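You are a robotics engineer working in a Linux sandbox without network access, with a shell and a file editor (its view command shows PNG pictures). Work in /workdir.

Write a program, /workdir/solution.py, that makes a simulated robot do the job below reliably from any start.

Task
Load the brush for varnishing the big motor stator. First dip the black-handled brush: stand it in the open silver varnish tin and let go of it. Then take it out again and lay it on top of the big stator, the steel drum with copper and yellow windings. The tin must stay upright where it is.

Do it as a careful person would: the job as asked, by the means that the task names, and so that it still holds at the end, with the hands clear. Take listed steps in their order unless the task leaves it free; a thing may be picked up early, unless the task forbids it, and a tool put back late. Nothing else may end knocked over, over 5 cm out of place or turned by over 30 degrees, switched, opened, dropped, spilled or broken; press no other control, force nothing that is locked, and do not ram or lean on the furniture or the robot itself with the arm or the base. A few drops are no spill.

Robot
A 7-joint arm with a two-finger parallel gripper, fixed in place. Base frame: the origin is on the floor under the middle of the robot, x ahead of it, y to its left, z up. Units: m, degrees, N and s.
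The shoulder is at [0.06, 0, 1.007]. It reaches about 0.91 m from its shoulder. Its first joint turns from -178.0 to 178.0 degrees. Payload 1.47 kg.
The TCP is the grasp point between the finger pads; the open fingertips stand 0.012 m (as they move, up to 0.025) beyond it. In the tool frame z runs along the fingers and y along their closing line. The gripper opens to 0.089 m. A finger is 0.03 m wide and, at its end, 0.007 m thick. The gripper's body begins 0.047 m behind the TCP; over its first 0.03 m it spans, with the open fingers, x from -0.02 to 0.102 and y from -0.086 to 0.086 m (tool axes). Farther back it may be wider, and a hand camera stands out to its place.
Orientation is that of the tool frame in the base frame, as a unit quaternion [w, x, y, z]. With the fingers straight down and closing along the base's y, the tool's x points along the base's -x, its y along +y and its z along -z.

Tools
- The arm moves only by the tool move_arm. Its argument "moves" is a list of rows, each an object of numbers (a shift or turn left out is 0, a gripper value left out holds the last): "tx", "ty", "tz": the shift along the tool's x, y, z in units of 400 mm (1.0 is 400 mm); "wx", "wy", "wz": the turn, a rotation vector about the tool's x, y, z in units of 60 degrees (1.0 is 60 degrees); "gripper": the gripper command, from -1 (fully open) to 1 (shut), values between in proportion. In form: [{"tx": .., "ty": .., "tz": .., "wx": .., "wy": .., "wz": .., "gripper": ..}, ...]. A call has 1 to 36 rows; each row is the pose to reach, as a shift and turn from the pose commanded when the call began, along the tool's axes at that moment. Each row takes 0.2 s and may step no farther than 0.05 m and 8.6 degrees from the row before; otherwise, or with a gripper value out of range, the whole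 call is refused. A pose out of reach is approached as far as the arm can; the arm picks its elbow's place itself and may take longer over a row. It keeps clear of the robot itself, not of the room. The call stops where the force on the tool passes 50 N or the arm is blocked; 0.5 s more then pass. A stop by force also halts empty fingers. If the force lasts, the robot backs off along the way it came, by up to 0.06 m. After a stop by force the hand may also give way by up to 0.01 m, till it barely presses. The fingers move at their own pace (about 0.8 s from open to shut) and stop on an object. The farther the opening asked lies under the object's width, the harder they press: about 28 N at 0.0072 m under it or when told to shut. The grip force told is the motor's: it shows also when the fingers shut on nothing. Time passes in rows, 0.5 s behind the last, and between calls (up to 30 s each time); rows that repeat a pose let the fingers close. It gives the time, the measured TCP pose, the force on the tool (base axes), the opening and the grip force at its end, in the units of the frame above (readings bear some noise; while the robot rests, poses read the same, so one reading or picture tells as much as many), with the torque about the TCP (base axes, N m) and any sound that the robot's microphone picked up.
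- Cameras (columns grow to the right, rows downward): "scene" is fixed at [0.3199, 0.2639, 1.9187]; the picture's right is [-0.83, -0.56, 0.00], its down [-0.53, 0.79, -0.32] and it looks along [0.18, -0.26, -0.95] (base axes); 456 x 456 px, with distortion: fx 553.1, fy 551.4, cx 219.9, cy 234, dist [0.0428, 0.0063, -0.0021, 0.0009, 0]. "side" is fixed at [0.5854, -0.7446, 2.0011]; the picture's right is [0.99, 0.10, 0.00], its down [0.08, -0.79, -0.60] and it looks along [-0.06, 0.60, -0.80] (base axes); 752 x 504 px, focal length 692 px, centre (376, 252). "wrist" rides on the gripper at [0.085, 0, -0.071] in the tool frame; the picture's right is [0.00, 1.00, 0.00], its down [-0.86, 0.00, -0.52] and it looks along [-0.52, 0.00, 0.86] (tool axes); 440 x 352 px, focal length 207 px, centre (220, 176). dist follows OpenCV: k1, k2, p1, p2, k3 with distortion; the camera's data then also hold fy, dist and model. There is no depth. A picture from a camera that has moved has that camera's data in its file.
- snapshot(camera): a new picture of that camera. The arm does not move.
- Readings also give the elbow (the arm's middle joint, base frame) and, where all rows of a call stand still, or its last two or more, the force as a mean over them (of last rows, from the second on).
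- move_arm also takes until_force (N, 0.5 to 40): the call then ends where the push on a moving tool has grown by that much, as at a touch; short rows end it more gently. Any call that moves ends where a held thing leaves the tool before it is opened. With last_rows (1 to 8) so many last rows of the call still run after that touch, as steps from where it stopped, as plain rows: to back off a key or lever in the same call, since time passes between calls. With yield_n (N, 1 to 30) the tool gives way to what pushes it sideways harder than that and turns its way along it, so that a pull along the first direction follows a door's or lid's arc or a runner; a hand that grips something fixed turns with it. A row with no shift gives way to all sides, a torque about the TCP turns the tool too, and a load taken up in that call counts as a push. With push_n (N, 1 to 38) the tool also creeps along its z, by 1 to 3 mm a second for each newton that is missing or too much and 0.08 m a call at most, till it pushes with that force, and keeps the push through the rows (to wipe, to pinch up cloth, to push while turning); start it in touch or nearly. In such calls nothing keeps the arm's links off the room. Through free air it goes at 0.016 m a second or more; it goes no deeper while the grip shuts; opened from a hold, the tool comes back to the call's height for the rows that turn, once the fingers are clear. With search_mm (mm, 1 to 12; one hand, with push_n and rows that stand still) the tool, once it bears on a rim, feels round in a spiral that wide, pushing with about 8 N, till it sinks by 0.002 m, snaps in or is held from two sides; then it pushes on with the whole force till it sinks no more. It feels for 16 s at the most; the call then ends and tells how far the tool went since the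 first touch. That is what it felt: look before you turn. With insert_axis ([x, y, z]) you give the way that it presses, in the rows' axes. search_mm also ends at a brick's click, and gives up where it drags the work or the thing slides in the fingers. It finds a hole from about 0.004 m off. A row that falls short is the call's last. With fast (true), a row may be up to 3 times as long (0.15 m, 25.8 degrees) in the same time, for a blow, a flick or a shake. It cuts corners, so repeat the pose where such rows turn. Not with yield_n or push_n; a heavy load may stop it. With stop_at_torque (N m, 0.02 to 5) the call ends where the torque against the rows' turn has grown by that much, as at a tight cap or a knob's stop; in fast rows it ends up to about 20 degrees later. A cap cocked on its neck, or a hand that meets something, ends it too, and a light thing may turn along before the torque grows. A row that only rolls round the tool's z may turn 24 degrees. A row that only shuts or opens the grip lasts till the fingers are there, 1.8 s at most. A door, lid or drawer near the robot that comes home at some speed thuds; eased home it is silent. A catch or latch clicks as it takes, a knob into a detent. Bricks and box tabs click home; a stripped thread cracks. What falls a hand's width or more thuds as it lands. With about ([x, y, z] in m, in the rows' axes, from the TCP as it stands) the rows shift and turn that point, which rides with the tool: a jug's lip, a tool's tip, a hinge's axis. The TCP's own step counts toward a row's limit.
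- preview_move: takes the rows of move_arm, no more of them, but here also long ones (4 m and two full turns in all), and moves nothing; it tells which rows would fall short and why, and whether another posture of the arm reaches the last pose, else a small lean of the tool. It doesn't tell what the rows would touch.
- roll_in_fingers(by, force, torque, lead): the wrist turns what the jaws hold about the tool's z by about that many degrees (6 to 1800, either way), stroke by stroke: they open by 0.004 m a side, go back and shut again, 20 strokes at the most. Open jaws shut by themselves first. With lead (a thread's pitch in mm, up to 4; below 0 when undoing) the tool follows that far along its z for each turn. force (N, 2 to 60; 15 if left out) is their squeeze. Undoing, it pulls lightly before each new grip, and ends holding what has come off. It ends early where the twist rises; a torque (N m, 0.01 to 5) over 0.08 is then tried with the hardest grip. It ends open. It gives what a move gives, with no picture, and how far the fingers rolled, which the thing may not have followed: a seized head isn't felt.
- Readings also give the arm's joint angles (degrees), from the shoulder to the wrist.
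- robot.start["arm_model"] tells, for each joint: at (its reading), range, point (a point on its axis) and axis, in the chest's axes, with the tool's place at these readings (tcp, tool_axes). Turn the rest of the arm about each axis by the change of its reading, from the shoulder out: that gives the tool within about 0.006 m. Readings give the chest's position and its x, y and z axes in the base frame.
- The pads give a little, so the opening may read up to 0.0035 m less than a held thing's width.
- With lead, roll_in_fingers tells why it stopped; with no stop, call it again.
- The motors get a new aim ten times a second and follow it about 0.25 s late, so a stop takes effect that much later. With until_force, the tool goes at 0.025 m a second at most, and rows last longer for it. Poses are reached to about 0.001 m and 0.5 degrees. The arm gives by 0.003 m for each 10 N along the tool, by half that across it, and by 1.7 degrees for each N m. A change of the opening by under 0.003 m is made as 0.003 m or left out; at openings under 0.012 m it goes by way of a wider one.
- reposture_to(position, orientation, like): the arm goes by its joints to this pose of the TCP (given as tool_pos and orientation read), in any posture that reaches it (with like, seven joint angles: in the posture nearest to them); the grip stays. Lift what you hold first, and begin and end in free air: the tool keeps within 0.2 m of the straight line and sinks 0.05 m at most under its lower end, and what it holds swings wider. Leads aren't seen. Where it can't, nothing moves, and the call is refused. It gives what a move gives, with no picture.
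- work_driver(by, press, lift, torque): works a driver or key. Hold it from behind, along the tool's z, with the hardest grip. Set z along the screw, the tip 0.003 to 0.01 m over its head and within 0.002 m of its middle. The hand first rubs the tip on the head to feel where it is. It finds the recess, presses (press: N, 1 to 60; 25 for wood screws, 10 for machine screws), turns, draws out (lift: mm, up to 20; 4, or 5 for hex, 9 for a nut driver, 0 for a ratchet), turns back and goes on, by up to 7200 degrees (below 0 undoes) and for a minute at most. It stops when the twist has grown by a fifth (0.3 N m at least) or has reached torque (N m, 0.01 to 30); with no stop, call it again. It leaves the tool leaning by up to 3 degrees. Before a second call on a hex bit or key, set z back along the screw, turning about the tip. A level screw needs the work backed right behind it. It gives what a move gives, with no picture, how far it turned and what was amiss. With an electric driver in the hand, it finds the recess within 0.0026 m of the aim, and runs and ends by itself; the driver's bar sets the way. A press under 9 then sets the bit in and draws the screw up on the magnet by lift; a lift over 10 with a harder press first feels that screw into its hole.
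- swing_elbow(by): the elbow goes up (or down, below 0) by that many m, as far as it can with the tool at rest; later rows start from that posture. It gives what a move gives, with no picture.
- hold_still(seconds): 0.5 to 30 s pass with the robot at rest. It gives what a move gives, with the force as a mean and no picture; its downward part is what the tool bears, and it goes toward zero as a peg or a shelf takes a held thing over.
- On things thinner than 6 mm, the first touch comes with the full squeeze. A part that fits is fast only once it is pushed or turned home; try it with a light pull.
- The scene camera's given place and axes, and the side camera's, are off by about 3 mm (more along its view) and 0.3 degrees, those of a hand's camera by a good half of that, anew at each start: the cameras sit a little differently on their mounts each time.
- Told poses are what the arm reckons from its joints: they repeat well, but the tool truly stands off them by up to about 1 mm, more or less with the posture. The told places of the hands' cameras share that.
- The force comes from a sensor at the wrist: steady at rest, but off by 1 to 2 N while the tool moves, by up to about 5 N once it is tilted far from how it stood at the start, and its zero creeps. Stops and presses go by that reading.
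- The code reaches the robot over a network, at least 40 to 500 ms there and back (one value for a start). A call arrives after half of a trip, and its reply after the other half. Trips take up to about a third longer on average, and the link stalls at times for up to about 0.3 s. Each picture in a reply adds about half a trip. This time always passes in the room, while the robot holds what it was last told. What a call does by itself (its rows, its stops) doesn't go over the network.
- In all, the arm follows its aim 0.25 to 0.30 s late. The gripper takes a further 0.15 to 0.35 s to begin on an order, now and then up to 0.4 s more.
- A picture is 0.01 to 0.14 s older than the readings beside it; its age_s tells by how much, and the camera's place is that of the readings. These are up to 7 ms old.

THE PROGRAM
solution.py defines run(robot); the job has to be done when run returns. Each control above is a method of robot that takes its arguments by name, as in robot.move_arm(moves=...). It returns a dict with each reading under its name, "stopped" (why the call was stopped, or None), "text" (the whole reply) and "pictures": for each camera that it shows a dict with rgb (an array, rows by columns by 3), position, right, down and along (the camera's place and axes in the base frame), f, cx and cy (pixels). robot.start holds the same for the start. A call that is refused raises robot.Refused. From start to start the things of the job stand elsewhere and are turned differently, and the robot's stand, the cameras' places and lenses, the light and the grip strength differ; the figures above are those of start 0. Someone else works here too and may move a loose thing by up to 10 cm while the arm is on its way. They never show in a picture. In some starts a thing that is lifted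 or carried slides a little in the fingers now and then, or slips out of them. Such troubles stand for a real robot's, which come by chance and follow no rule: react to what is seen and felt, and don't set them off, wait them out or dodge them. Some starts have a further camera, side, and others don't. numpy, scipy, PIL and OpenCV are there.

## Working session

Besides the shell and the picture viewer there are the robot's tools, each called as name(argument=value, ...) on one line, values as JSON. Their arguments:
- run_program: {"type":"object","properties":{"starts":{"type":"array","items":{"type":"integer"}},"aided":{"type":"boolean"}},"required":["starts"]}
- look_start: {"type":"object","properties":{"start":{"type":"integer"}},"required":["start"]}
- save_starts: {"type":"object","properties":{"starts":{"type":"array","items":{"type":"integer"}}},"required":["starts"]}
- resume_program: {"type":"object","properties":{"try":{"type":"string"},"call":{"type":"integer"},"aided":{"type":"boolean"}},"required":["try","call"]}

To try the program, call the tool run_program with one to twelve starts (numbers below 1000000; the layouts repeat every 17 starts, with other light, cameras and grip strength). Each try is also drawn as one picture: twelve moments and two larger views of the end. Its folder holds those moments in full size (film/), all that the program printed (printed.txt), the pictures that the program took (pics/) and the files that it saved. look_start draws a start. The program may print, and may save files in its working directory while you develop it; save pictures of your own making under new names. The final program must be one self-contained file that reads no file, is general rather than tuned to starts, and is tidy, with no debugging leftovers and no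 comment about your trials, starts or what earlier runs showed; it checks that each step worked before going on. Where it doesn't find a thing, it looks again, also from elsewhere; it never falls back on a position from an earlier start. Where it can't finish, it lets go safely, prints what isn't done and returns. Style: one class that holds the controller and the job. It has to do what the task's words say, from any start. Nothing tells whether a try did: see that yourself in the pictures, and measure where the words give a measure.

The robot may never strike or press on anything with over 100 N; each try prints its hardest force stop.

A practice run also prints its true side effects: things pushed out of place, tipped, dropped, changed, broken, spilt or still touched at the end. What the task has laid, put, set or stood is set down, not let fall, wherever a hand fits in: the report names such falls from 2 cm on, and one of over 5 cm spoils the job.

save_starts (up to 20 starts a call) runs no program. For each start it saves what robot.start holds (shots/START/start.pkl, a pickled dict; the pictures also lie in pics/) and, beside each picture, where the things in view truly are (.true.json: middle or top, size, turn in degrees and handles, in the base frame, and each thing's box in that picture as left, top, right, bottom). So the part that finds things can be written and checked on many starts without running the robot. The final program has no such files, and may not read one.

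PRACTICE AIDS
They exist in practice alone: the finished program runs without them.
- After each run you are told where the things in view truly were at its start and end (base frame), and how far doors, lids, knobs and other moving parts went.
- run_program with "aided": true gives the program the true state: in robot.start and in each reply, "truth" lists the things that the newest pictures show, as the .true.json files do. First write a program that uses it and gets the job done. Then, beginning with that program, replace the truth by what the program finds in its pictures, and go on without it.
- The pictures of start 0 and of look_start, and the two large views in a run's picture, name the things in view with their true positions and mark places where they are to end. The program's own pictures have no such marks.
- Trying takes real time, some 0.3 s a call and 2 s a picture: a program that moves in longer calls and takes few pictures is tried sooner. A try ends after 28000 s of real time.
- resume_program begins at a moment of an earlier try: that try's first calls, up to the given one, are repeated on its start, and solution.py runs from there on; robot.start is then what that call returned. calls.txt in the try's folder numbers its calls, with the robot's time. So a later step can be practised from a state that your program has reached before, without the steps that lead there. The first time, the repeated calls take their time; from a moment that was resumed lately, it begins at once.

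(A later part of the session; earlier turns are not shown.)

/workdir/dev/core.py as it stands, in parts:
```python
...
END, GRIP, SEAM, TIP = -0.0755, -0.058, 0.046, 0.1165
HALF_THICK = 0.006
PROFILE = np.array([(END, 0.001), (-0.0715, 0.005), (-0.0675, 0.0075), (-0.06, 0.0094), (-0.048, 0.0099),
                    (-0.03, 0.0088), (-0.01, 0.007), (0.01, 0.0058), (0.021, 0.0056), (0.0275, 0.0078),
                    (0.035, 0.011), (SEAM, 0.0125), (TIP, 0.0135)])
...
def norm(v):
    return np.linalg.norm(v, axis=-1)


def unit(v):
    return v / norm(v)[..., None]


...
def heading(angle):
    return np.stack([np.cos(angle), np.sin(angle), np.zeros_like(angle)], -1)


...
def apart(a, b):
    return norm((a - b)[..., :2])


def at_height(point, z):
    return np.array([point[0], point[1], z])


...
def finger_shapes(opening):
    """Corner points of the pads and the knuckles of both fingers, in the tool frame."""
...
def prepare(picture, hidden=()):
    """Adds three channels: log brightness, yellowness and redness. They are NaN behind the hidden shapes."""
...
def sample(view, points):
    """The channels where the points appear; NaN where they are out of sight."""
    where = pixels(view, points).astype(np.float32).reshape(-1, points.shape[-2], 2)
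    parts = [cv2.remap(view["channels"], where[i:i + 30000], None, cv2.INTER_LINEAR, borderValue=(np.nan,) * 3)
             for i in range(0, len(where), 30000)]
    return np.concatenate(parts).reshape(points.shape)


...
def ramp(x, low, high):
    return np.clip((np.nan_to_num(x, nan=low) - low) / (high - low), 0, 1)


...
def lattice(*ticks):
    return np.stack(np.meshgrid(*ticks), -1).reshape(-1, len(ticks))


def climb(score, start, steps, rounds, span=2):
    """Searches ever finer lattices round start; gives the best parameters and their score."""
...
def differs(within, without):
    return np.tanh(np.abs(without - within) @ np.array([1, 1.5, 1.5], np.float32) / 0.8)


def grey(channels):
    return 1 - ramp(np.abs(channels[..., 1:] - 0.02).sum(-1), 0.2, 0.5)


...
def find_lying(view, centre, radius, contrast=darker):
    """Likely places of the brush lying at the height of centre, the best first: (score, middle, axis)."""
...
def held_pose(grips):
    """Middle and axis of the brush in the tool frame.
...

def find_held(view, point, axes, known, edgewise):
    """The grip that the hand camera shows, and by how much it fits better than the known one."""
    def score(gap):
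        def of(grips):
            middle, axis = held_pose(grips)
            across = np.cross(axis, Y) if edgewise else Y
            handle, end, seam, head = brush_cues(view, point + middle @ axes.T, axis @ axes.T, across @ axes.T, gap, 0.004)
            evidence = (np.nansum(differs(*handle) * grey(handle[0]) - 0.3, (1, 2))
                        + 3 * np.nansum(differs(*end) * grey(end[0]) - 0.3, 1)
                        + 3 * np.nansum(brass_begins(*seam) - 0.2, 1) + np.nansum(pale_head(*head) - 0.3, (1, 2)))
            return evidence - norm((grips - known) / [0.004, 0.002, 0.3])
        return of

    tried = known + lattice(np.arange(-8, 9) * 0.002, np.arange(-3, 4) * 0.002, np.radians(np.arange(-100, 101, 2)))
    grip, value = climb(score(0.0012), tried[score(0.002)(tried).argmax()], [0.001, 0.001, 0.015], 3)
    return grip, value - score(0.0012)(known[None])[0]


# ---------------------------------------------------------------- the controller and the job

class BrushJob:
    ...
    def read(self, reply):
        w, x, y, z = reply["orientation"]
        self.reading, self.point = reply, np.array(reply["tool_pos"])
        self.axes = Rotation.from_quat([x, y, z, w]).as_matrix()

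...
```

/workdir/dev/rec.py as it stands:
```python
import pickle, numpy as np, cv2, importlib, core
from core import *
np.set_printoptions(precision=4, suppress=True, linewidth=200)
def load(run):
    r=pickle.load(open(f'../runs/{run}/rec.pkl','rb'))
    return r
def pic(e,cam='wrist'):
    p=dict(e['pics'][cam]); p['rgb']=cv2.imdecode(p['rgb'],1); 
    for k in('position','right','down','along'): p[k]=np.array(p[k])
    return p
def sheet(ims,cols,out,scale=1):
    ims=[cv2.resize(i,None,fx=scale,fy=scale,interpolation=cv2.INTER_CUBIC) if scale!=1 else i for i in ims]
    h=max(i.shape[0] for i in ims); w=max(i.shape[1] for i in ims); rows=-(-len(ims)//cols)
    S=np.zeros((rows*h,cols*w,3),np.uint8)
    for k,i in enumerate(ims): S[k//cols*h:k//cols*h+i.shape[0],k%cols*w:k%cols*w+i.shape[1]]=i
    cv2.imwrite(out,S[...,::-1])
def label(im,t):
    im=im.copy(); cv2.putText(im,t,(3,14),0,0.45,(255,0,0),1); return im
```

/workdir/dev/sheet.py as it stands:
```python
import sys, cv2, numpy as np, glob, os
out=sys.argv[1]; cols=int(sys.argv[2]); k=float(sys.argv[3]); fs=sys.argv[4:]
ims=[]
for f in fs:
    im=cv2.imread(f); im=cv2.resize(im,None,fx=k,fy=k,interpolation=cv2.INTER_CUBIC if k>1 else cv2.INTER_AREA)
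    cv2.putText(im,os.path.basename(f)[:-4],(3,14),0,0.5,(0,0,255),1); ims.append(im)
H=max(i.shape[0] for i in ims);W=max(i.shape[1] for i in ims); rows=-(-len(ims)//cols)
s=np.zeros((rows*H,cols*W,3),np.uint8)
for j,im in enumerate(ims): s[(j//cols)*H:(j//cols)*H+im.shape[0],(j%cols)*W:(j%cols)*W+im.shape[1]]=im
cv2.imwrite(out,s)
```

View /workdir/runs/013_start106/film.png

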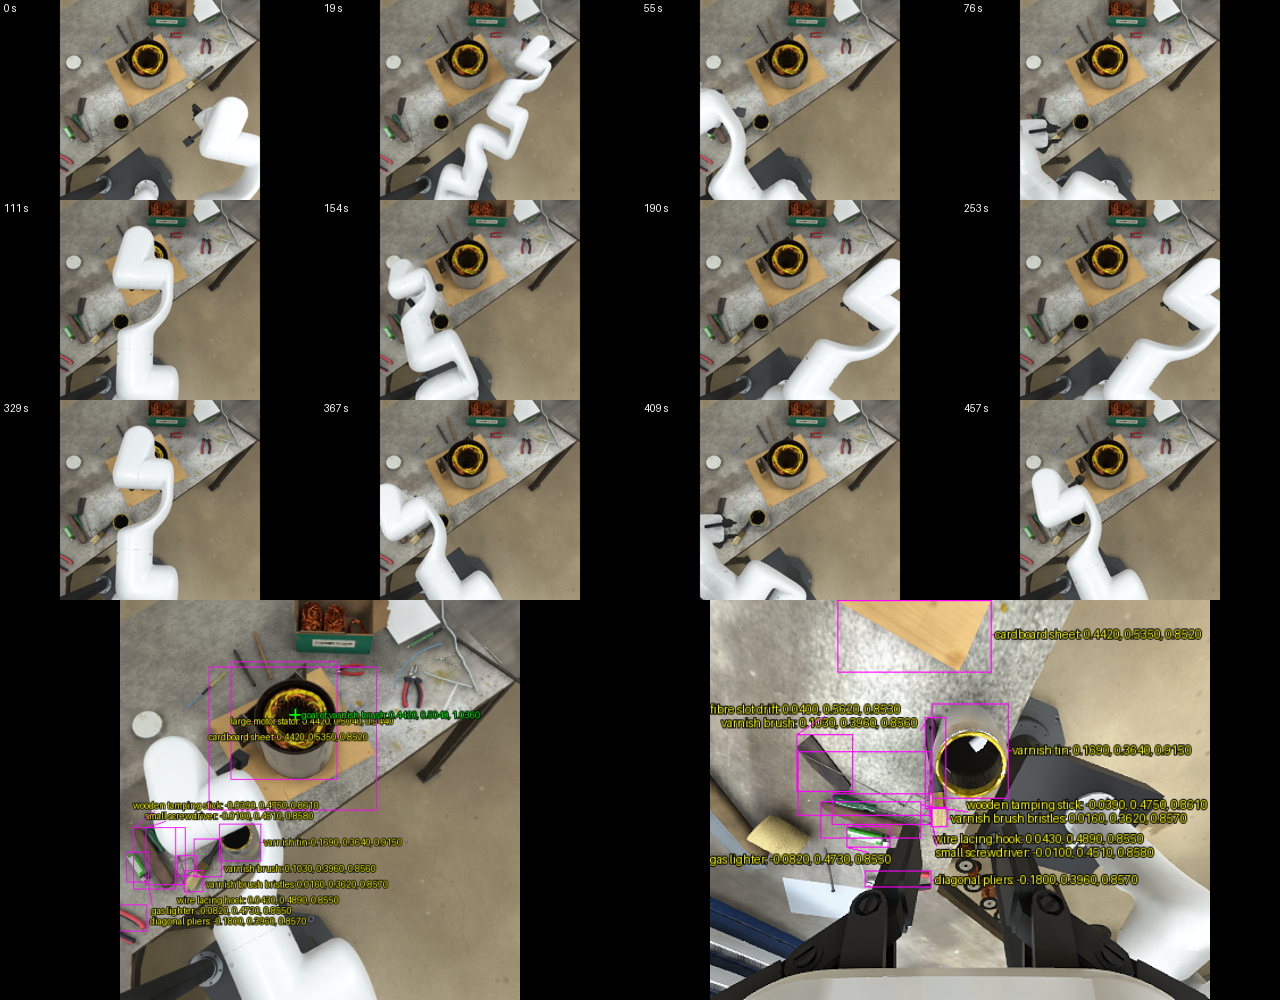

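```bash
cd /workdir/dev; python -c "
from rec import *
r=load('013_start106')
ims=[label(pic(r[n])['rgb'],str(n)) for n in (10,12,18,20,22,24)]
sheet(ims,3,'c1.png')
"; grep -n "def \|lean\|GRIP" aided2.py | head -60; for s in 4 5; do grep -i -m12 "rel" ../runs/006_start$s/printed.txt | cut -c1-200; done
```

```text
5:def tool(az,phi):
9:def wrap(a): return (a+np.pi)%(2*np.pi)-np.pi
11:    def __init__(s,robot):
13:    def take(s,o):
22:    def say(s,tag):
24:    def path(s,poses,step=0.04,turn=7.5,grip=None,**kw):
44:    def go(s,p,R=None,**kw): return s.path([(np.array(p,float),s.R if R is None else R)],**kw)
45:    def gripper(s,g,n=1):
47:    def snap(s,cam='wrist'):
50:def unit(a): return np.array([np.cos(a),np.sin(a),0])
51:def radial(p): return np.arctan2(p[1]-SH[1],p[0]-SH[0])
52:def stretch(p,R):
54:def eased(p,R,lim=0.635):
62:    def take(s,o):
73:    def travel(s,p,rho,phi=0,**kw):
80:    def swivel(s):
84:    def note(s,x): s.log.append('== '+x)
85:    def held(s):
87:    def brush(s):
89:    def pick(s):
107:    def dip(s):
113:        def pose(tu,tz,lean):
114:            R=tool(a,np.pi/2-np.radians(lean)); return tin+UP*tz+u*tu-R@(s.rel+[-0.116,0,0]),R
126:    def lay(s):
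134:def run(robot):
```

View /workdir/dev/c1.png

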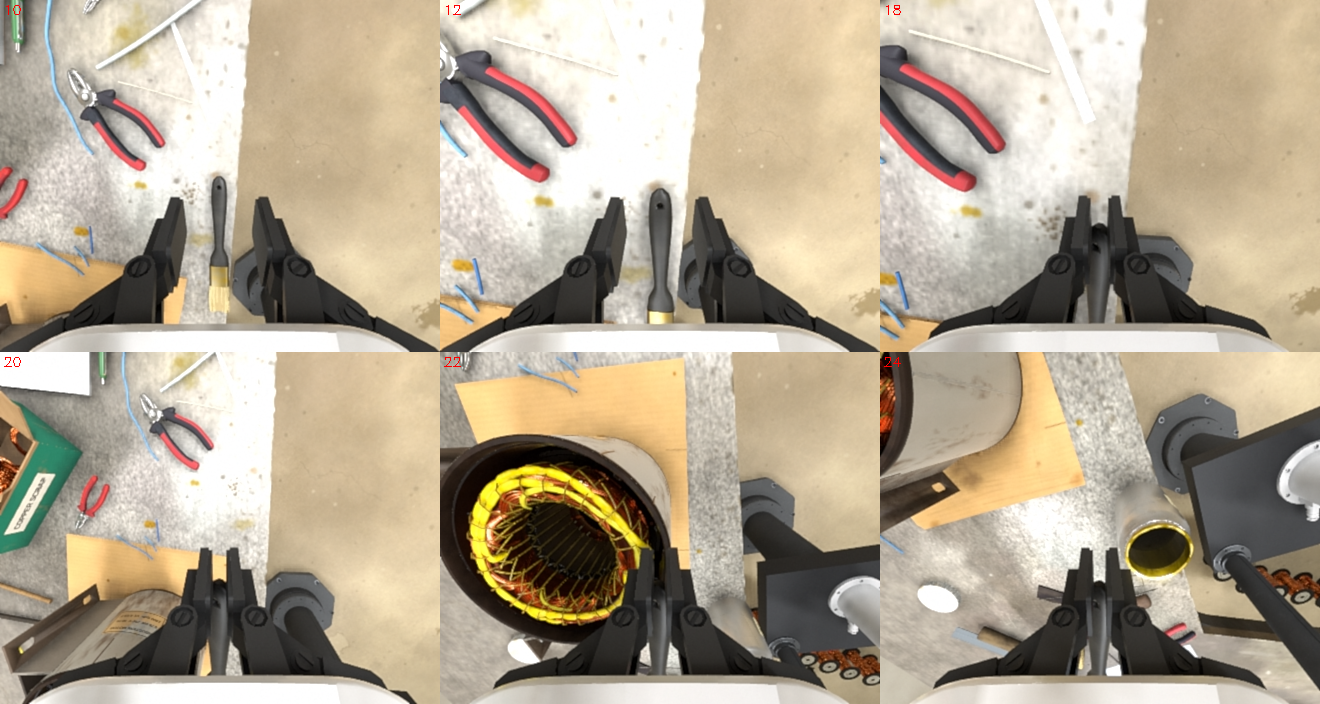

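```bash
cd /workdir/dev; sed -n 85,133p aided2.py; ls ../runs/006_start4; cut -c1-200 ../runs/006_start4/log.txt | sed -n 1,30p
```

```text
    def held(s):
        if s.last['gripper_width']<0.008: raise Lost()
    def brush(s):
        s.snap('scene'); s.snap(); b=s.truth['varnish brush']; return np.array(b['centre']),np.radians(b['yaw'])
    def pick(s):
        s.note('pick')
        for it in range(4):
            c,yaw=s.brush(); g=c-unit(yaw)*0.058
            rho=wrap(yaw+np.pi-radial(g))
            if it==0 or np.linalg.norm(g-g0)>0.03:
                if s.p[2]<1.12: s.travel(np.r_[s.p[:2],1.13],s.rho)
                s.travel(np.r_[g[:2],1.13],rho,grip=-0.6); s.snap()
                s.travel(np.r_[g[:2],1.0],rho); g0=g; continue
            s.travel(np.r_[g[:2],0.92],rho,grip=0.1)
            c2,yaw2=s.brush()
            if np.linalg.norm(c2-c)<0.003: break
            g0=g
        R=eased(np.r_[g[:2],0.876],tool(yaw+np.pi,0),0.645)
        s.go(np.r_[g[:2],0.885],R); s.go(np.r_[g[:2],0.871],R,until_force=3); s.go(s.p+UP*0.002,R)
        s.gripper(1); s.snap(); s.held()
        s.travel(s.p+UP*0.05,rho); s.held(); s.snap()
        s.travel(np.r_[s.p[:2],1.12],rho); s.held(); s.snap()
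    def dip(s):
        s.note('dip')
        s.snap('scene'); tin=np.array(s.truth['varnish tin']['centre']); tin[2]=0.85
        rho=np.radians(-100); a=radial(tin)+rho; u=unit(a)
        s.travel(np.r_[tin[:2]+0.0*u[:2],1.12],rho); s.held(); s.snap()
        tin=np.array(s.truth['varnish tin']['centre']); tin[2]=0.85
        def pose(tu,tz,lean):
            R=tool(a,np.pi/2-np.radians(lean)); return tin+UP*tz+u*tu-R@(s.rel+[-0.116,0,0]),R
        p,R=pose(0,0.15,3)
        s.path([(p,tool(a,np.radians(30))),(p,R)]); s.held(); s.snap()
        s.path([pose(0,0.11,5),pose(-0.02,0.03,16),pose(-0.026,0.02,20)]); s.held(); s.snap()
        s.path([pose(-0.026,0.0,20)],until_force=2); s.held(); s.snap()
        s.gripper(0.0); s.snap()
        s.R63=R=tool(a,np.radians(63)); s.pg=tin+0.015*u+0.109*UP+R[:,0]*0.058-R[:,2]*0.016
        s.go(s.pg-R[:,2]*0.05,R); s.snap(); s.go(s.pg-R[:,2]*0.12,R); s.snap(); s.snap('scene'); s.take(s.r.hold_still(seconds=1.5))
        s.note('regrip'); s.go(s.pg,R); s.snap(); s.gripper(1); s.snap(); s.held()
        s.path([pose(-0.025,0.025,20),pose(0,0.11,5),pose(0,0.15,3)]); s.held(); s.snap()
        s.rho,s.phi=rho,np.radians(87)
        s.travel(s.p,rho,np.radians(30)); s.held(); s.travel(np.r_[s.p[:2],1.12],rho,0); s.held(); s.snap()
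    def lay(s):
        s.note('lay')
        st=np.array(s.truth['large motor stator']['centre']); st[2]=1.035
        R=tool(radial(st)-np.radians(100),0); p=st+R[:,0]*0.066
        s.travel(np.r_[p[:2],1.11],np.radians(-100)+radial(st)-radial(p)); s.held(); s.snap()
        s.go(np.r_[p[:2],1.07],R); s.held(); s.go(np.r_[p[:2],1.05],R,until_force=2); s.held(); s.snap()
        s.gripper(0.1); s.travel(s.p+UP*0.08,s.rho); s.snap(); s.snap('scene')
KNOWN=['stopped', 'text', 't', 'tool_pos', 'orientation', 'ft_force', 'ft_torque', 'gripper_width', 'finger_force', 'joint angles', 'elbow', "joints allow a turn about the tool's z of", 'chest position', 'chest axes', 'truth', 'pictures']
calls.txt
film
film.png
log.txt
pics
printed.txt
solution.py
== pick
t 6.0 p [0.5866 0.3317 1.1608] w 0.0709 brush [0.678 0.319 0.856] y-176.0 t4 rel [-0.0062  0.0614  0.3124] tin [0.171, 0.337, 0.915]  
t 8.1 p [0.7365 0.3223 1.1284] w 0.0709 brush [0.678 0.319 0.856] y-176.0 t4 rel [-0.1782  0.0461  0.2092] tin [0.171, 0.337, 0.915]  
t 12.0 p [0.7359 0.3229 1.0004] w 0.0709 brush [0.678 0.319 0.856] y-176.0 t4 rel [-0.0975  0.0154  0.1203] tin [0.171, 0.337, 0.915]  
t 15.9 p [0.736  0.3235 0.9195] w 0.04 brush [0.678 0.319 0.856] y-176.0 t4 rel [-0.07    0.005   0.0499] tin [0.171, 0.337, 0.915]  
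t 17.8 p [0.7355 0.3233 0.8869] w 0.04 brush [0.678 0.319 0.856] y-176.0 t4 rel [-0.0616  0.0018  0.022 ] tin [0.171, 0.337, 0.915]  
t 19.1 p [0.7351 0.3232 0.8772] w 0.04 brush [0.678 0.319 0.856] y-176.0 t4 rel [-0.0597  0.0011  0.0126] tin [0.171, 0.337, 0.915] stopped in row 1: the force on the tool changed by as much as was as
{'stopped in row 1': "the force on the tool changed by as much as was asked; the commanded pose now lies on the row's line, as far along as the tool got"}
t 20.7 p [0.7362 0.3228 0.8776] w 0.04 brush [0.678 0.319 0.856] y-176.0 t4 rel [-0.0608  0.0007  0.0128] tin [0.171, 0.337, 0.915]  
t 22.1 p [0.7363 0.3228 0.878 ] w 0.02 brush [0.678 0.32  0.856] y-175.0 t3 rel [-0.061  -0.0003  0.0132] tin [0.171, 0.337, 0.915]  
{'mean force': [0.08, 0.15, 0.2]}
t 25.3 p [0.7363 0.323  0.9278] w 0.02 brush [0.68  0.321 0.902] y-176.0 t4 rel [-0.0606 -0.0001  0.0127] tin [0.171, 0.337, 0.915]  
t 28.4 p [0.7356 0.3239 1.1199] w 0.02 brush [0.687 0.326 1.081] y-177.0 t19 rel [-0.0609 -0.0004  0.0133] tin [0.171, 0.337, 0.915]  
== dip
t 33.6 p [0.2176 0.3343 1.119 ] w 0.02 brush [0.164 0.363 1.106] y152.0 t11 rel [-0.0608  0.0003  0.013 ] tin [0.171, 0.337, 0.915]  
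t 34.7 p [0.1715 0.3369 1.1194] w 0.02 brush [0.118 0.366 1.106] y152.0 t10 rel [-0.0609  0.0001  0.0132] tin [0.171, 0.337, 0.915]  
t 37.8 p [0.1673 0.3388 1.1781] w 0.02 brush [0.176 0.334 1.117] y151.0 t78 rel [-0.0605  0.0004  0.0131] tin [0.171, 0.337, 0.915]  
t 39.8 p [0.191  0.327  1.0401] w 0.02 brush [0.183 0.331 0.979] y152.0 t62 rel [-0.0605  0.0003  0.0124] tin [0.171, 0.337, 0.915]  
t 41.6 p [0.1914 0.3261 1.0218] w 0.02 brush [0.184 0.33  0.96 ] y152.0 t61 rel [-0.0608 -0.0001  0.0137] tin [0.171, 0.337, 0.915] stopped in row 1: the force on the tool changed by as much as was as
{'stopped in row 1': "the force on the tool changed by as much as was asked; the commanded pose now lies on the row's line, as far along as the tool got"}
t 43.0 p [0.1906 0.3268 1.0219] w 0.0445 brush [0.184 0.329 0.96 ] y152.0 t63 rel [-0.0604  0.001   0.015 ] tin [0.171, 0.337, 0.915]  
{'mean force': [-1.4, 1.64, 0.27]}
t 44.1 p [0.14   0.3527 1.0493] w 0.0445 brush [0.184 0.329 0.96 ] y152.0 t63 rel [-0.0571  0.0002  0.0849] tin [0.171, 0.337, 0.915]  
t 46.4 p [0.1401 0.3526 1.0493] w 0.0445 brush [0.184 0.329 0.96 ] y152.0 t63 rel [-0.0571  0.0002  0.0848] tin [0.171, 0.337, 0.915]  
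{'mean force': [-1.29, 1.72, 0.23]}
== regrip
t 47.3 p [0.1945 0.3248 1.0182] w 0.0449 brush [0.184 0.329 0.96 ] y152.0 t63 rel [-0.057   0.0011  0.0163] tin [0.171, 0.337, 0.915]  
t 48.8 p [0.1946 0.3246 1.0181] w 0.02 brush [0.184 0.33  0.96 ] y152.0 t63 rel [-0.0572  0.      0.0158] tin [0.171, 0.337, 0.915]  
{'mean force': [-1.61, 1.62, 0.11]}
t 50.7 p [0.165  0.3402 1.1738] w 0.02 brush [0.177 0.334 1.116] y148.0 t87 rel [-0.057   0.0001  0.0166] tin [0.171, 0.337, 0.915]  
```

```bash
cd /workdir/dev; cat >> rec.py <<'EOF'
import glob, json
def layout_truth(start):
    out={}
    for k in (start%17,start%17+17,start%17+34):
        for f in glob.glob(f'../shots/{k}/pics/*.true.json'):
            j=json.load(open(f)); j=j if isinstance(j,list) else j.get('things',j)
            for t in j:
                if 'centre' in t or 'middle' in t: out.setdefault(t['name'],t)
    return out
def runs(*pre):
    return [d[8:] for p in pre for d in sorted(glob.glob(f'../runs/{p}_*')) if glob.glob(d+'/rec.pkl')]
def wrist(e):
    body = np.array([(x, y, -0.0465) for x in (0.0255, -0.03) for y in (-0.07, 0.07)])
    return prepare(pic(e),[e['p']+s@e['R'].T for s in finger_shapes(e['w'])+[body]])
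EOF
cat > e_lying.py <<'EOF'
from rec import *
import sys
for run in runs('011','012','013'):
    r=load(run); T=layout_truth(int(run.split('start')[1]))['varnish brush']; c=np.array(T['centre']); a=heading(np.radians(T['yaw'])); line=run
    for e in r:
        if e['grip'] is not None: break
        if e['name']=='snapshot' and 'wrist' in e['pics']:
            f=find_lying(wrist(e),at_height(c,0.856),0.15); v,m,ax=f[0]
            other=max([x[0] for x in f if apart(x[1],c)>0.03 or x[2]@a<0.9],default=0)
            line+=f" | z{e['p'][2]:.2f} s{v:.2f}/{other:.2f} al{(m-c)@a*1000:5.1f} ac{np.cross(a,m-c)[2]*1000:5.1f} an{np.degrees(np.cross(a,ax)[2]):4.1f}"
    print(line)
EOF
python e_lying.py
```

```text
011_start0 | z1.01 s0.50/0.13 al -2.3 ac  0.3 an 0.2 | z0.92 s0.48/0.13 al -0.2 ac -0.2 an-0.1
011_start1 | z1.01 s0.50/0.16 al -1.2 ac -1.3 an-0.3 | z0.92 s0.50/0.10 al -1.3 ac -0.9 an-0.4
012_start1000 | z1.01 s0.46/0.05 al -0.5 ac -0.2 an-0.9 | z0.92 s0.47/0.05 al -0.1 ac  0.1 an-0.8
012_start123456 | z1.01 s0.43/0.10 al -1.9 ac  1.7 an 0.5 | z0.92 s0.45/0.10 al  0.9 ac  1.9 an 0.4
012_start2003 | z1.01 s0.48/0.07 al -3.5 ac  0.3 an-0.7 | z0.92 s0.47/0.06 al -3.1 ac  0.5 an-0.5
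012_start3017 | z1.01 s0.61/0.14 al  0.2 ac -1.5 an-0.3 | z0.92 s0.59/0.15 al -0.1 ac -1.4 an-0.2
012_start40021 | z1.00 s0.55/0.10 al -0.7 ac -1.7 an-0.4 | z0.92 s0.49/0.08 al -1.5 ac -1.9 an-0.4
012_start500033 | z1.01 s0.49/0.08 al -1.8 ac  0.1 an 0.3 | z0.92 s0.45/0.07 al -2.0 ac  0.2 an 0.0
012_start777777 | z1.01 s0.46/0.08 al -0.4 ac -0.3 an-0.1 | z0.92 s0.47/0.09 al -0.8 ac -0.6 an 0.3
012_start98765 | z1.01 s0.44/0.10 al -1.6 ac  2.0 an 0.1 | z0.92 s0.38/0.06 al -0.2 ac  2.0 an 0.4
013_start100 | z1.01 s0.56/0.09 al -0.8 ac -1.8 an 0.2 | z0.92 s0.50/0.09 al  0.4 ac -1.8 an 0.2
013_start101 | z1.01 s0.54/0.13 al -0.3 ac  0.8 an-0.5 | z0.92 s0.54/0.12 al  1.1 ac  1.2 an-0.1
013_start102 | z1.01 s0.45/0.12 al  1.9 ac -0.4 an 0.4 | z0.92 s0.43/0.13 al  4.0 ac -0.7 an 0.1
013_start103 | z1.00 s0.49/0.15 al  0.0 ac  1.0 an-0.3 | z0.92 s0.55/0.12 al  4.1 ac  1.7 an-0.1
013_start104 | z1.01 s0.48/0.19 al -1.6 ac -0.3 an 0.1 | z0.92 s0.52/0.16 al  1.2 ac -0.3 an 0.2
013_start105 | z1.01 s0.53/0.11 al -1.9 ac -1.9 an 0.2 | z0.92 s0.46/0.10 al -1.5 ac -2.1 an-0.1
013_start106 | z1.01 s0.58/0.10 al -2.8 ac  0.2 an-0.1 | z0.92 s0.38/0.08 al -4.5 ac  0.2 an 0.0
013_start107 | z1.01 s0.45/0.12 al -4.8 ac  2.1 an-0.5 | z0.92 s0.45/0.09 al -5.3 ac  2.1 an-0.6
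013_start108 | z1.01 s0.50/0.08 al -1.8 ac  2.7 an 0.2 | z0.92 s0.51/0.09 al -1.3 ac  2.8 an 0.1
```

```bash
cd /workdir/dev; python - <<'EOF'
import pickle
s=pickle.load(open('../shots/0/start.pkl','rb'))
print([j['range'] for j in s['arm_model']['joints']] if 'joints' in s['arm_model'] else s['arm_model'])
from rec import *
for run in runs('012','013')[:10]:
    r=load(run); print(run,[(e['stack'][0][:5],np.round(e['o']['ft_force'],1).tolist()) for e in r if e['stack'][-1:]==['feel']][:4])
EOF
ls ../runs/013_start104/film; python sheet.py c1.png 2 1 ../runs/012_start123456/film/*side*.png 2>&1 | tail -1
```

```text
{'at': [-80.97, -47.66, 30.03, 106.58, 24.09, 114.9, 130.92], 'range': [[-175.0, 175.0], [-116.0, 118.0], [-175.0, 175.0], [-3.0, 181.0], [-175.0, 175.0], [-95.0, 178.0], [-175.0, 175.0]], 'point': [[0.06, 0.0, 0.0], [0.06, 0.0, 0.0], [0.026, 0.2139, 0.1974], [0.0568, 0.1878, 0.2309], [0.2648, -0.0036, 0.4393], [0.2648, -0.0036, 0.4393], [0.3146, -0.061, 0.3423]], 'axis': [[0.0, 0.0, 1.0], [0.9876, 0.157, 0.0], [-0.1161, 0.73, 0.6736], [0.8021, 0.4689, -0.3699], [0.5946, -0.685, 0.421], [0.7551, 0.6556, 0.0002], [0.0002, 0.0002, -1.0]], 'slides': [False, False, False, False, False, False, False], 'tcp': [0.3146, -0.061, 0.1925], 'tool_axes': [[-1.0, -0.0009, -0.0002], [-0.0009, 1.0, 0.0002], [0.0002, 0.0002, -1.0]]}
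012_start1000 [('fetch', [0.2, -0.2, 0.5]), ('stand', [-0.2, 0.6, 0.6]), ('fetch', [-0.3, 0.3, 0.2]), ('lay_o', [-0.5, -0.1, 0.4])]
012_start123456 [('fetch', [-0.6, -0.3, 0.8]), ('stand', [0.2, -0.8, 0.2]), ('fetch', [0.3, -0.5, -0.3]), ('lay_o', [-0.3, -0.5, 0.2])]
012_start2003 [('fetch', [-0.5, 0.3, 0.7]), ('stand', [3.7, -0.1, 0.6]), ('fetch', [3.3, 0.1, -0.2]), ('lay_o', [0.0, -0.1, 0.4])]
012_start3017 [('fetch', [-0.1, 0.0, 1.2]), ('stand', [0.0, 0.2, 1.1]), ('fetch', [-0.4, 0.1, 0.8]), ('lay_o', [-0.5, -0.2, 1.3])]
012_start40021 [('fetch', [-0.5, -0.5, 0.8]), ('stand', [0.2, 0.1, -0.3]), ('fetch', [0.3, 0.2, 0.1]), ('lay_o', [0.1, 0.0, -0.4])]
012_start500033 [('fetch', [-0.1, -0.1, 0.7]), ('stand', [-0.3, -0.3, 0.6]), ('fetch', [0.0, -0.2, -0.2]), ('lay_o', [-0.3, -0.4, -0.2])]
012_start777777 [('fetch', [-0.6, 0.2, 1.0]), ('stand', [0.8, 0.2, 1.2]), ('fetch', [0.7, 0.3, 0.0]), ('lay_o', [-0.1, 0.2, 0.0])]
012_start98765 [('fetch', [-0.1, 0.7, 0.3]), ('stand', [0.8, -1.0, 0.8]), ('fetch', [1.0, -1.1, 0.1]), ('lay_o', [-0.1, 0.2, -0.2])]
013_start100 [('fetch', [-0.5, -0.4, 1.0]), ('stand', [0.2, -0.5, 0.6]), ('fetch', [0.2, 0.1, 0.0]), ('lay_o', [-0.4, 0.1, 0.6])]
013_start101 [('fetch', [-0.3, 0.3, 1.1]), ('stand', [0.3, -0.4, 0.8]), ('fetch', [0.0, 0.4, -1.0]), ('lay_o', [0.4, 0.1, -0.3])]
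00_0s.png
01_2s.png
02_9s.png
03_20s.png
04_32s.png
05_48s.png
06_59s.png
07_77s.png
08_88s.png
09_100s.png
10_113s.png
11_124s.png
```

```bash
cd /workdir/dev; cp core.py core_v1.py; python - <<'EOF'
s=open('core.py').read()
a=s.index('def find_held('); b=s.index('# ---------------------------------------------------------------- the controller')
new='''def find_held(view, point, axes, known):
    """The grip that the hand camera shows, and by how much it fits better than the known one.

    The held brush lies in the camera's middle plane, so each row of the picture cuts it at one station.
    """
    channels, centre = view["channels"], int(view["cx"])
    rows, offsets = np.arange(len(channels)), np.arange(40)
    eye = axes.T @ (view["position"] - point)
    rays = (view["along"] + view["down"] * (rows[:, None] + 0.5 - view["cy"]) / view["f"]) @ axes
    spine = channels[:, centre - 2:centre + 2].mean(1)
    across = differs(np.roll(spine, 2, 0), np.roll(spine, -2, 0))
    beside = sum(differs(spine[:, None], channels[:, centre + side * (offsets + 3)]) for side in (-1, 1)) / 2
    black = grey(spine) * ramp(-spine[:, 0], -5.0, -4.6)
    brassy = ramp(spine[:, 1], 0.08, 0.2)
    evidence = [np.nan_to_num(like[:, None] * np.nan_to_num(beside) + like[:, None] - 1 + 0 * spine[:, :1])
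                for like in (black, brassy)]

    def score(grips):
        middle, axis = (part[:, None] for part in held_pose(grips))
        cut = np.cross(rays, eye - middle)[..., 1] / (np.cross(rays, axis)[..., 1] + 1e-9)
        label, total = np.zeros(cut.shape, int), np.zeros(cut.shape)
        for part, ends in ((1, (SEAM, TIP - HALF_THICK)), (0, (END + HALF_THICK, SEAM))):
            stations = cut.clip(*ends)
            sight = middle + stations[..., None] * axis - eye
            hit = np.abs(np.cross(unit(rays), sight)[..., 1]) < HALF_THICK
            half = np.interp(stations, *PROFILE.T) * view["f"] * norm(rays) / norm(sight)
            label[hit], total[hit] = part + 1, evidence[part][rows, half.astype(int).clip(0, offsets[-1])][hit]
        border = np.roll(label, 1, 1) != np.roll(label, -1, 1)
        return total.sum(1) + 4 * border @ np.nan_to_num(across) - norm((grips - known) / [0.003, 0.0015, 0.15])

    tried = known + lattice(np.arange(-5, 6) * 0.004, [-0.004, 0, 0.004], np.radians(np.arange(-99, 100, 3)))
    grip, value = climb(score, tried[score(tried).argmax()], [0.002, 0.002, 0.025], 3)
    return grip, value - score(known[None])[0]


'''
open('core.py','w').write(s[:a]+new+s[b:])
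EOF
cat > e_held.py <<'EOF'
from rec import *
import sys,time
def true_grip(e):
    b=e['truth'].get('varnish brush'); h=e['truth'].get('varnish brush bristles')
    if not b or b['n']!=e['n'] or not h or h['n']!=e['n']: return None
    c=np.array(b['centre']); ax=e['R'].T@unit(np.array(h['centre'])-c); m=e['R'].T@(c-e['p']); st=m+GRIP*ax
    return np.array([st[0],st[2],np.arctan2(ax[2],-ax[0])])
def tip(g):
    m,a=held_pose(g); return m+TIP*a
if __name__=='__main__':
  for run in runs(*sys.argv[1:]):
    r=load(run); line=run; g=None
    for e in r:
        if e['grip'] is None: g=None
        if e['name']=='snapshot' and 'wrist' in e['pics'] and e['grip'] is not None:
            t=true_grip(e); g=t if t is not None else g
            if g is None: continue
            est,gain=find_held(wrist(e),e['p'],e['R'],g)
            d=(tip(est)-tip(g))*1000
            line+=f" |{e['n']} {d[0]:.0f},{d[2]:.0f} g{gain:.0f}"
    print(line)
EOF
time python e_held.py 012 011
```

```text
012_start1000 |15 -1,1 g4 |17 -1,1 g5 |19 0,0 g4 |21 -1,2 g6 |23 83,152 g91 |25 75,142 g74 |27 50,119 g42 |29 -0,2 g3 |31 0,1 g2 |52 0,2 g8 |54 0,2 g5 |56 -1,-2 g3 |58 -1,2 g0 |60 -1,3 g2 |62 -0,4 g2
012_start123456 |21 -12,4 g7 |23 -2,4 g5 |25 -1,1 g2 |27 0,3 g2 |29 0,1 g3 |31 -0,1 g2 |33 2,3 g9 |35 4,28 g12 |56 3,25 g8 |58 -4,9 g4 |60 89,156 g10 |62 -8,6 g5 |64 -8,4 g6 |66 -8,3 g9
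012_start2003 |16 1,2 g18 |18 81,143 g21 |20 4,3 g15 |22 78,147 g31 |24 75,149 g57 |26 113,173 g3 |28 114,170 g11 |30 0,4 g6 |32 1,4 g14 |54 -1,3 g15 |56 3,2 g6 |58 2,2 g10 |60 1,3 g11 |62 1,3 g11 |64 0,4 g5
012_start3017 |20 -1,2 g2 |22 -2,3 g12 |24 -0,3 g6 |26 79,155 g28 |28 106,165 g34 |30 105,168 g37 |32 -2,3 g6 |34 -6,8 g10 |55 1,2 g2 |57 3,0 g8 |59 0,1 g4 |61 -1,1 g4 |63 -1,2 g3 |65 -3,4 g12
012_start40021 |18 -2,4 g4 |20 74,143 g32 |23 77,143 g8 |25 -1,2 g1 |27 -9,4 g9 |29 -5,3 g2 |31 0,3 g3 |33 -3,2 g4 |53 0,3 g4 |55 0,4 g9 |57 -2,4 g7 |59 -1,4 g7 |61 2,4 g9 |63 0,5 g10
012_start500033 |15 80,145 g17 |17 1,3 g9 |19 -0,2 g3 |21 -0,2 g4 |23 1,3 g8 |25 2,4 g7 |27 -3,5 g16 |48 1,5 g7 |50 1,5 g8 |52 1,4 g12 |54 2,3 g18 |56 1,4 g15 |58 1,3 g17
012_start777777 |20 -1,4 g4 |22 -5,4 g8 |24 -2,6 g9 |26 -1,5 g6 |28 66,147 g13 |30 -7,6 g8 |32 -7,6 g6 |34 -4,6 g10 |36 -3,22 g23 |58 -3,9 g16 |60 -0,6 g16 |62 -2,6 g13 |64 -6,6 g7 |66 -6,6 g6 |68 -6,6 g8 |70 -4,4 g12
012_start98765 |15 55,123 g32 |17 77,147 g85 |19 78,145 g30 |21 79,144 g2 |23 -1,-0 g2 |25 0,0 g0 |27 0,0 g0 |48 2,-24 g2 |50 21,-80 g5 |52 -1,7 g3 |54 0,-17 g1 |56 -0,6 g1 |58 36,-100 g5
011_start0 |16 0,0 g0 |18 -0,0 g1 |20 0,1 g2 |22 -1,-0 g1 |25 -1,2 g1 |27 -0,1 g1 |29 2,-1 g6 |32 0,-1 g1 |56 1,6 g5 |58 -1,2 g0 |60 4,-36 g11 |62 1,-2 g1 |64 4,-25 g4 |66 12,-50 g6 |68 10,-50 g8 |70 5,-26 g3 |72 71,166 g15 |74 69,168 g27 |76 71,165 g28 |78 71,165 g27 |80 -0,3 g0 |82 -0,1 g1 |105 21,-58 g6 |107 33,-74 g11 |109 -2,29 g13 |111 60,-99 g13 |113 62,-102 g13 |115 39,-82 g14 |117 41,-86 g15 |119 -2,3 g0 |121 69,177 g24 |123 69,174 g26 |125 69,174 g31 |127 1,-8 g1 |162 -2,3 g4 |164 0,1 g3 |166 0,1 g3 |168 78,153 g62 |170 1,0 g1 |172 77,152 g4 |174 79,148 g26 |176 0,2 g3 |178 0,1 g2 |180 3,1 g3 |182 1,-1 g0
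011_start1 |20 -1,3 g6 |22 -1,4 g7 |24 0,5 g6 |26 0,1 g6 |28 -4,2 g5 |30 1,3 g3 |32 0,5 g13 |34 -3,8 g14 |57 0,22 g12 |59 0,20 g14 |61 14,-49 g5 |63 8,-39 g8 |65 13,-48 g8 |67 8,-42 g5 |69 -5,19 g2
real	0m33.455s
user	0m48.744s
sys	0m2.482s
```

```bash
cd /workdir/dev; python -c "
from rec import *
ims=[]
for run,n in (('012_start1000',23),('012_start2003',24),('012_start98765',17),('012_start777777',36),('012_start98765',58),('012_start500033',15)):
    e=load(run)[n]; v=wrist(e); im=v['rgb'].copy(); m=np.isnan(v['channels'][...,0]); im[m]=im[m]//2+np.array([100,0,0],np.uint8)
    ims.append(label(im,run+str(n))[:,110:330])
    print(run,n); print(np.c_[np.arange(190,340,10),v['channels'][190:340:10,218:222].mean(1)].round(2).T)
sheet(ims,6,'c1.png',1.2)
"
```

```text
012_start1000 23
[[190.   200.   210.   220.   230.   240.   250.   260.   270.   280.   290.   300.   310.   320.   330.  ]
 [  4.33   4.04   4.29   4.66   3.66   5.07   5.08   5.06   5.06   5.01   4.95   4.97   5.11   4.94   5.14]
 [  1.04   0.07   0.01  -0.02   0.    -0.03  -0.02  -0.02  -0.01  -0.01  -0.01  -0.    -0.01   0.06   0.28]
 [  0.24   0.05  -0.01  -0.02  -0.    -0.02  -0.01  -0.02  -0.01  -0.01  -0.01  -0.01  -0.01   0.01   0.09]]
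012_start2003 24
[[190.   200.   210.   220.   230.   240.   250.   260.   270.   280.   290.   300.   310.   320.   330.  ]
 [  3.47   3.94   4.18   3.93   4.85   4.9    4.91   4.9    4.89   4.85   4.77   4.84   4.95   4.97    nan]
 [  0.59   0.13   0.02   0.04   0.    -0.     0.     0.01   0.01   0.     0.01   0.01   0.01   0.26    nan]
 [  0.26   0.09   0.04   0.04   0.02   0.02   0.03   0.02   0.03   0.03   0.03   0.03   0.02   0.13    nan]]
012_start98765 17
[[190.   200.   210.   220.   230.   240.   250.   260.   270.   280.   290.   300.   310.   320.   330.  ]
 [  5.21   4.28   4.32   4.19   4.78   4.95   5.     5.03   5.05   5.02   4.99   5.03   5.18   5.05    nan]
 [  0.12   0.08   0.04   0.04   0.01   0.01   0.01   0.02   0.02   0.02   0.02   0.03   0.02   0.04    nan]
 [  0.07   0.04   0.02   0.02   0.     0.    -0.     0.     0.     0.     0.01   0.01   0.01   0.02    nan]]
012_start777777 36
[[190.   200.   210.   220.   230.   240.   250.   260.   270.   280.   290.   300.   310.   320.   330.  ]
 [  4.83   4.57   4.34   3.84   3.43   3.43   3.62   3.77   3.87   3.93   3.94   3.96   3.96   3.99   5.03]
 [  0.19   0.18   0.1    0.12   0.13   0.17   0.18   0.18   0.18   0.18   0.18   0.19   0.19   0.39   0.13]
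 [  0.15   0.15   0.08   0.11   0.12   0.14   0.14   0.14   0.14   0.15   0.15   0.14   0.14   0.25   0.11]]
012_start98765 58
[[190.   200.   210.   220.   230.   240.   250.   260.   270.   280.   290.   300.   310.   320.   330.  ]
 [  4.96   3.4    4.43   3.94   3.14   3.59   3.89   4.05   4.13   4.22   4.22   4.3    4.34   4.4     nan]
 [  0.83   0.35   0.05   0.05   0.09   0.1    0.07   0.08   0.07   0.09   0.09   0.09   0.07   0.07    nan]
 [  0.11   0.62   0.01   0.01   0.06   0.05   0.04   0.04   0.03   0.04   0.02   0.03   0.03   0.02    nan]]
012_start500033 15
[[190.   200.   210.   220.   230.   240.   250.   260.   270.   280.   290.   300.   310.   320.   330.  ]
 [  4.85   4.08   4.26   3.62   4.57   4.72   4.74   4.75   4.75   4.72   4.66   4.74   4.86   4.94    nan]
 [  0.09   0.11   0.04   0.08   0.03   0.03   0.03   0.03   0.04   0.04   0.04   0.04   0.04   0.29    nan]
 [  0.05   0.07   0.03   0.03   0.01   0.01   0.02   0.02   0.02   0.02   0.03   0.02   0.02   0.13    nan]]
```

View /workdir/dev/c1.png

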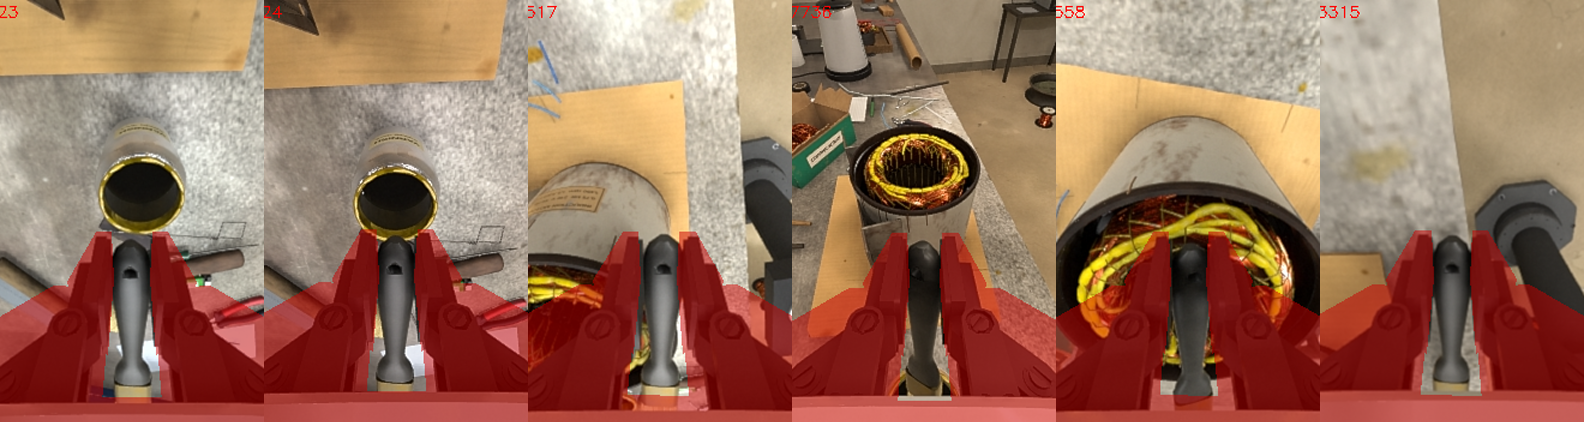

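```bash
cd /workdir/dev; python - <<'EOF'
s=open('core.py').read()
a=s.index('def find_held('); b=s.index('# ---------------------------------------------------------------- the controller')
new='''def find_pitch(view, point, axes, grip):
    """The pitch of the held brush, told by where its handle gives way to brass, and whether that is in sight.

    If it is hidden behind the gripper's body, the pitch given is the least that would have shown it.
    """
    pitches = np.radians(np.arange(35, -30, -0.25))
    middle, axis = held_pose(np.c_[np.tile(grip[:2], (len(pitches), 1)), pitches])
    seams = (middle + SEAM * axis - HALF_THICK * np.cross(Y, axis))[:, None] + np.outer([-0.002, 0, 0.002], Y)
    yellow = sample(view, point + seams @ axes.T)[..., 1].mean(1)
    yellow = yellow[np.isfinite(yellow)] - np.median(yellow[:20])
    brass = np.convolve(yellow > 0.1, np.ones(6), "valid") == 6
    return (pitches[brass.argmax()], True) if brass.any() else (pitches[len(brass)], False)


'''
open('core.py','w').write(s[:a]+new+s[b:])
EOF
cat > e_held.py <<'EOF'
from rec import *
import sys,time
def true_grip(e):
    b=e['truth'].get('varnish brush'); h=e['truth'].get('varnish brush bristles')
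    if not b or b['n']!=e['n'] or not h or h['n']!=e['n']: return None
    c=np.array(b['centre']); ax=e['R'].T@unit(np.array(h['centre'])-c); m=e['R'].T@(c-e['p']); st=m+GRIP*ax
    return np.array([st[0],st[2],np.arctan2(ax[2],-ax[0])])
if __name__=='__main__':
  for run in runs(*sys.argv[1:]):
    r=load(run); line=run; g=None; first=True
    for e in r:
        if e['grip'] is None: g=None; first=True
        if e['name']=='snapshot' and 'wrist' in e['pics'] and e['grip'] is not None:
            t=true_grip(e); g=t if t is not None else (g if g is not None else e['grip'])
            est,seen=find_pitch(wrist(e),e['p'],e['R'],g)
            if first: line+=f" | {np.degrees(g[2]):.1f}:"; first=False
            line+=f" {'' if seen else '<'}{np.degrees(est):.1f}"
    print(line)
EOF
time python e_held.py 012 011 013 | cut -c1-220
```

```text
012_start1000 | 0.1: 0.2 0.0 1.2 0.0 0.5 0.8 0.8 0.5 0.8 | -1.3: <-0.8 <-1.0 <0.8 <1.2 <0.5 <1.5
012_start123456 | 1.6: 1.5 2.5 2.5 2.5 2.8 2.8 3.2 3.2 | 0.6: <0.2 <0.8 <1.5 <1.5 <0.8 <1.0
012_start2003 | -0.0: 1.5 1.8 1.2 0.8 1.0 2.2 2.0 2.0 2.2 | -0.2: 0.8 0.5 1.0 1.0 1.0 0.8
012_start3017 | 0.2: 0.5 0.0 0.2 0.2 0.2 0.5 0.5 0.5 | 0.3: 0.8 0.8 <0.8 <-0.2 -0.2 -0.2
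012_start40021 | 0.7: 1.2 1.2 2.0 2.2 1.8 2.2 2.2 1.5 | 1.2: 2.0 1.8 1.5 1.0 1.2 1.5
012_start500033 | -0.1: 0.8 1.8 1.2 1.8 1.5 2.2 2.2 | -0.1: 1.2 1.2 1.5 1.8 1.8 1.5
012_start777777 | 1.2: 2.0 2.8 2.5 2.8 2.2 2.0 2.2 2.5 2.5 | 0.3: 1.8 1.5 1.0 0.5 0.8 1.0 0.5
012_start98765 | -0.0: -1.0 -0.2 -0.2 -0.5 -0.5 0.2 0.0 | -3.5: <-1.0 <-1.8 <-0.2 <-0.5 <-0.8 <-0.8
011_start0 | 0.4: 0.0 0.2 -0.2 -0.2 0.0 -0.2 0.5 0.0 | -7.9: <-0.8 <-1.5 <-1.0 <-0.5 <0.5 <-1.0 <-1.5 <-1.0 <-0.8 <-0.8 <-0.5 <0.2 <0.0 <-1.5 | -11.4: <0.5 <0.0 <0.5 <-0.2 <0.0 <0.2 <0.5 <0.2 <0.2 <-0.2 <0.0 <0.8 | -1.6:
011_start1 | -0.2: 0.5 1.0 1.5 1.2 1.0 1.0 1.2 1.8 | -9.3: <-2.0 <-2.2 <-1.8 <-2.0 <-0.8 <-1.0 <-0.2
013_start100 | -0.1: -0.5 0.2 -0.8 -1.2 -0.5 -0.5 -1.5 -1.5 | -0.0: -1.0 0.0 <0.0 <0.0 <-0.5 <0.2
013_start101 | 0.0: -1.5 -1.8 -1.5 -1.8 -1.8 -2.0 -1.5 | -0.1: <-0.5 <-0.5 <-0.8 <-0.2 <0.0 <-0.2
013_start102 | -0.1: -1.0 <-1.0 -1.0 -0.2 -0.2 -0.2 0.0 0.5 | 0.4: <-1.2 <-0.8 <-1.2 <-0.5 <-1.0 <-0.2
013_start103 | -0.3: -0.8 -1.0 -1.0 -1.0 -1.0 -0.8 -0.5 0.0 | 0.2: <-0.8 <-1.0 <0.2 <0.2 <-0.2 <-0.8
013_start104 | 0.0: 0.0 0.0 -0.2 -0.5 -0.2 -0.2 -0.8 -0.2 | -0.0: <-0.8 <0.0 <0.0 <-0.5 <-0.2 <-0.5
013_start105 | -0.3: -0.2 0.0 -0.5 -0.2 0.0 0.0 0.0 0.2 | 0.0: -0.2 <0.0 0.0 <0.0 -0.5 <-0.2
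013_start106 | -14.9: <1.8 <0.2 <2.0 <1.8
013_start107 | 0.0: <0.5 -0.5 -0.8 <0.0 <-0.5 -0.5 -0.5 -0.2 | 0.2: <0.2 <0.0 <0.0 <0.0 <0.2 <0.0
013_start108 | -0.1: 0.5 0.5 1.0 1.0 0.8 0.8 0.8 0.8 1.2 | -0.2: 0.2 0.0 -0.2 <-0.5 -0.2 0.0
real	0m3.302s
user	0m3.303s
sys	0m0.188s
```

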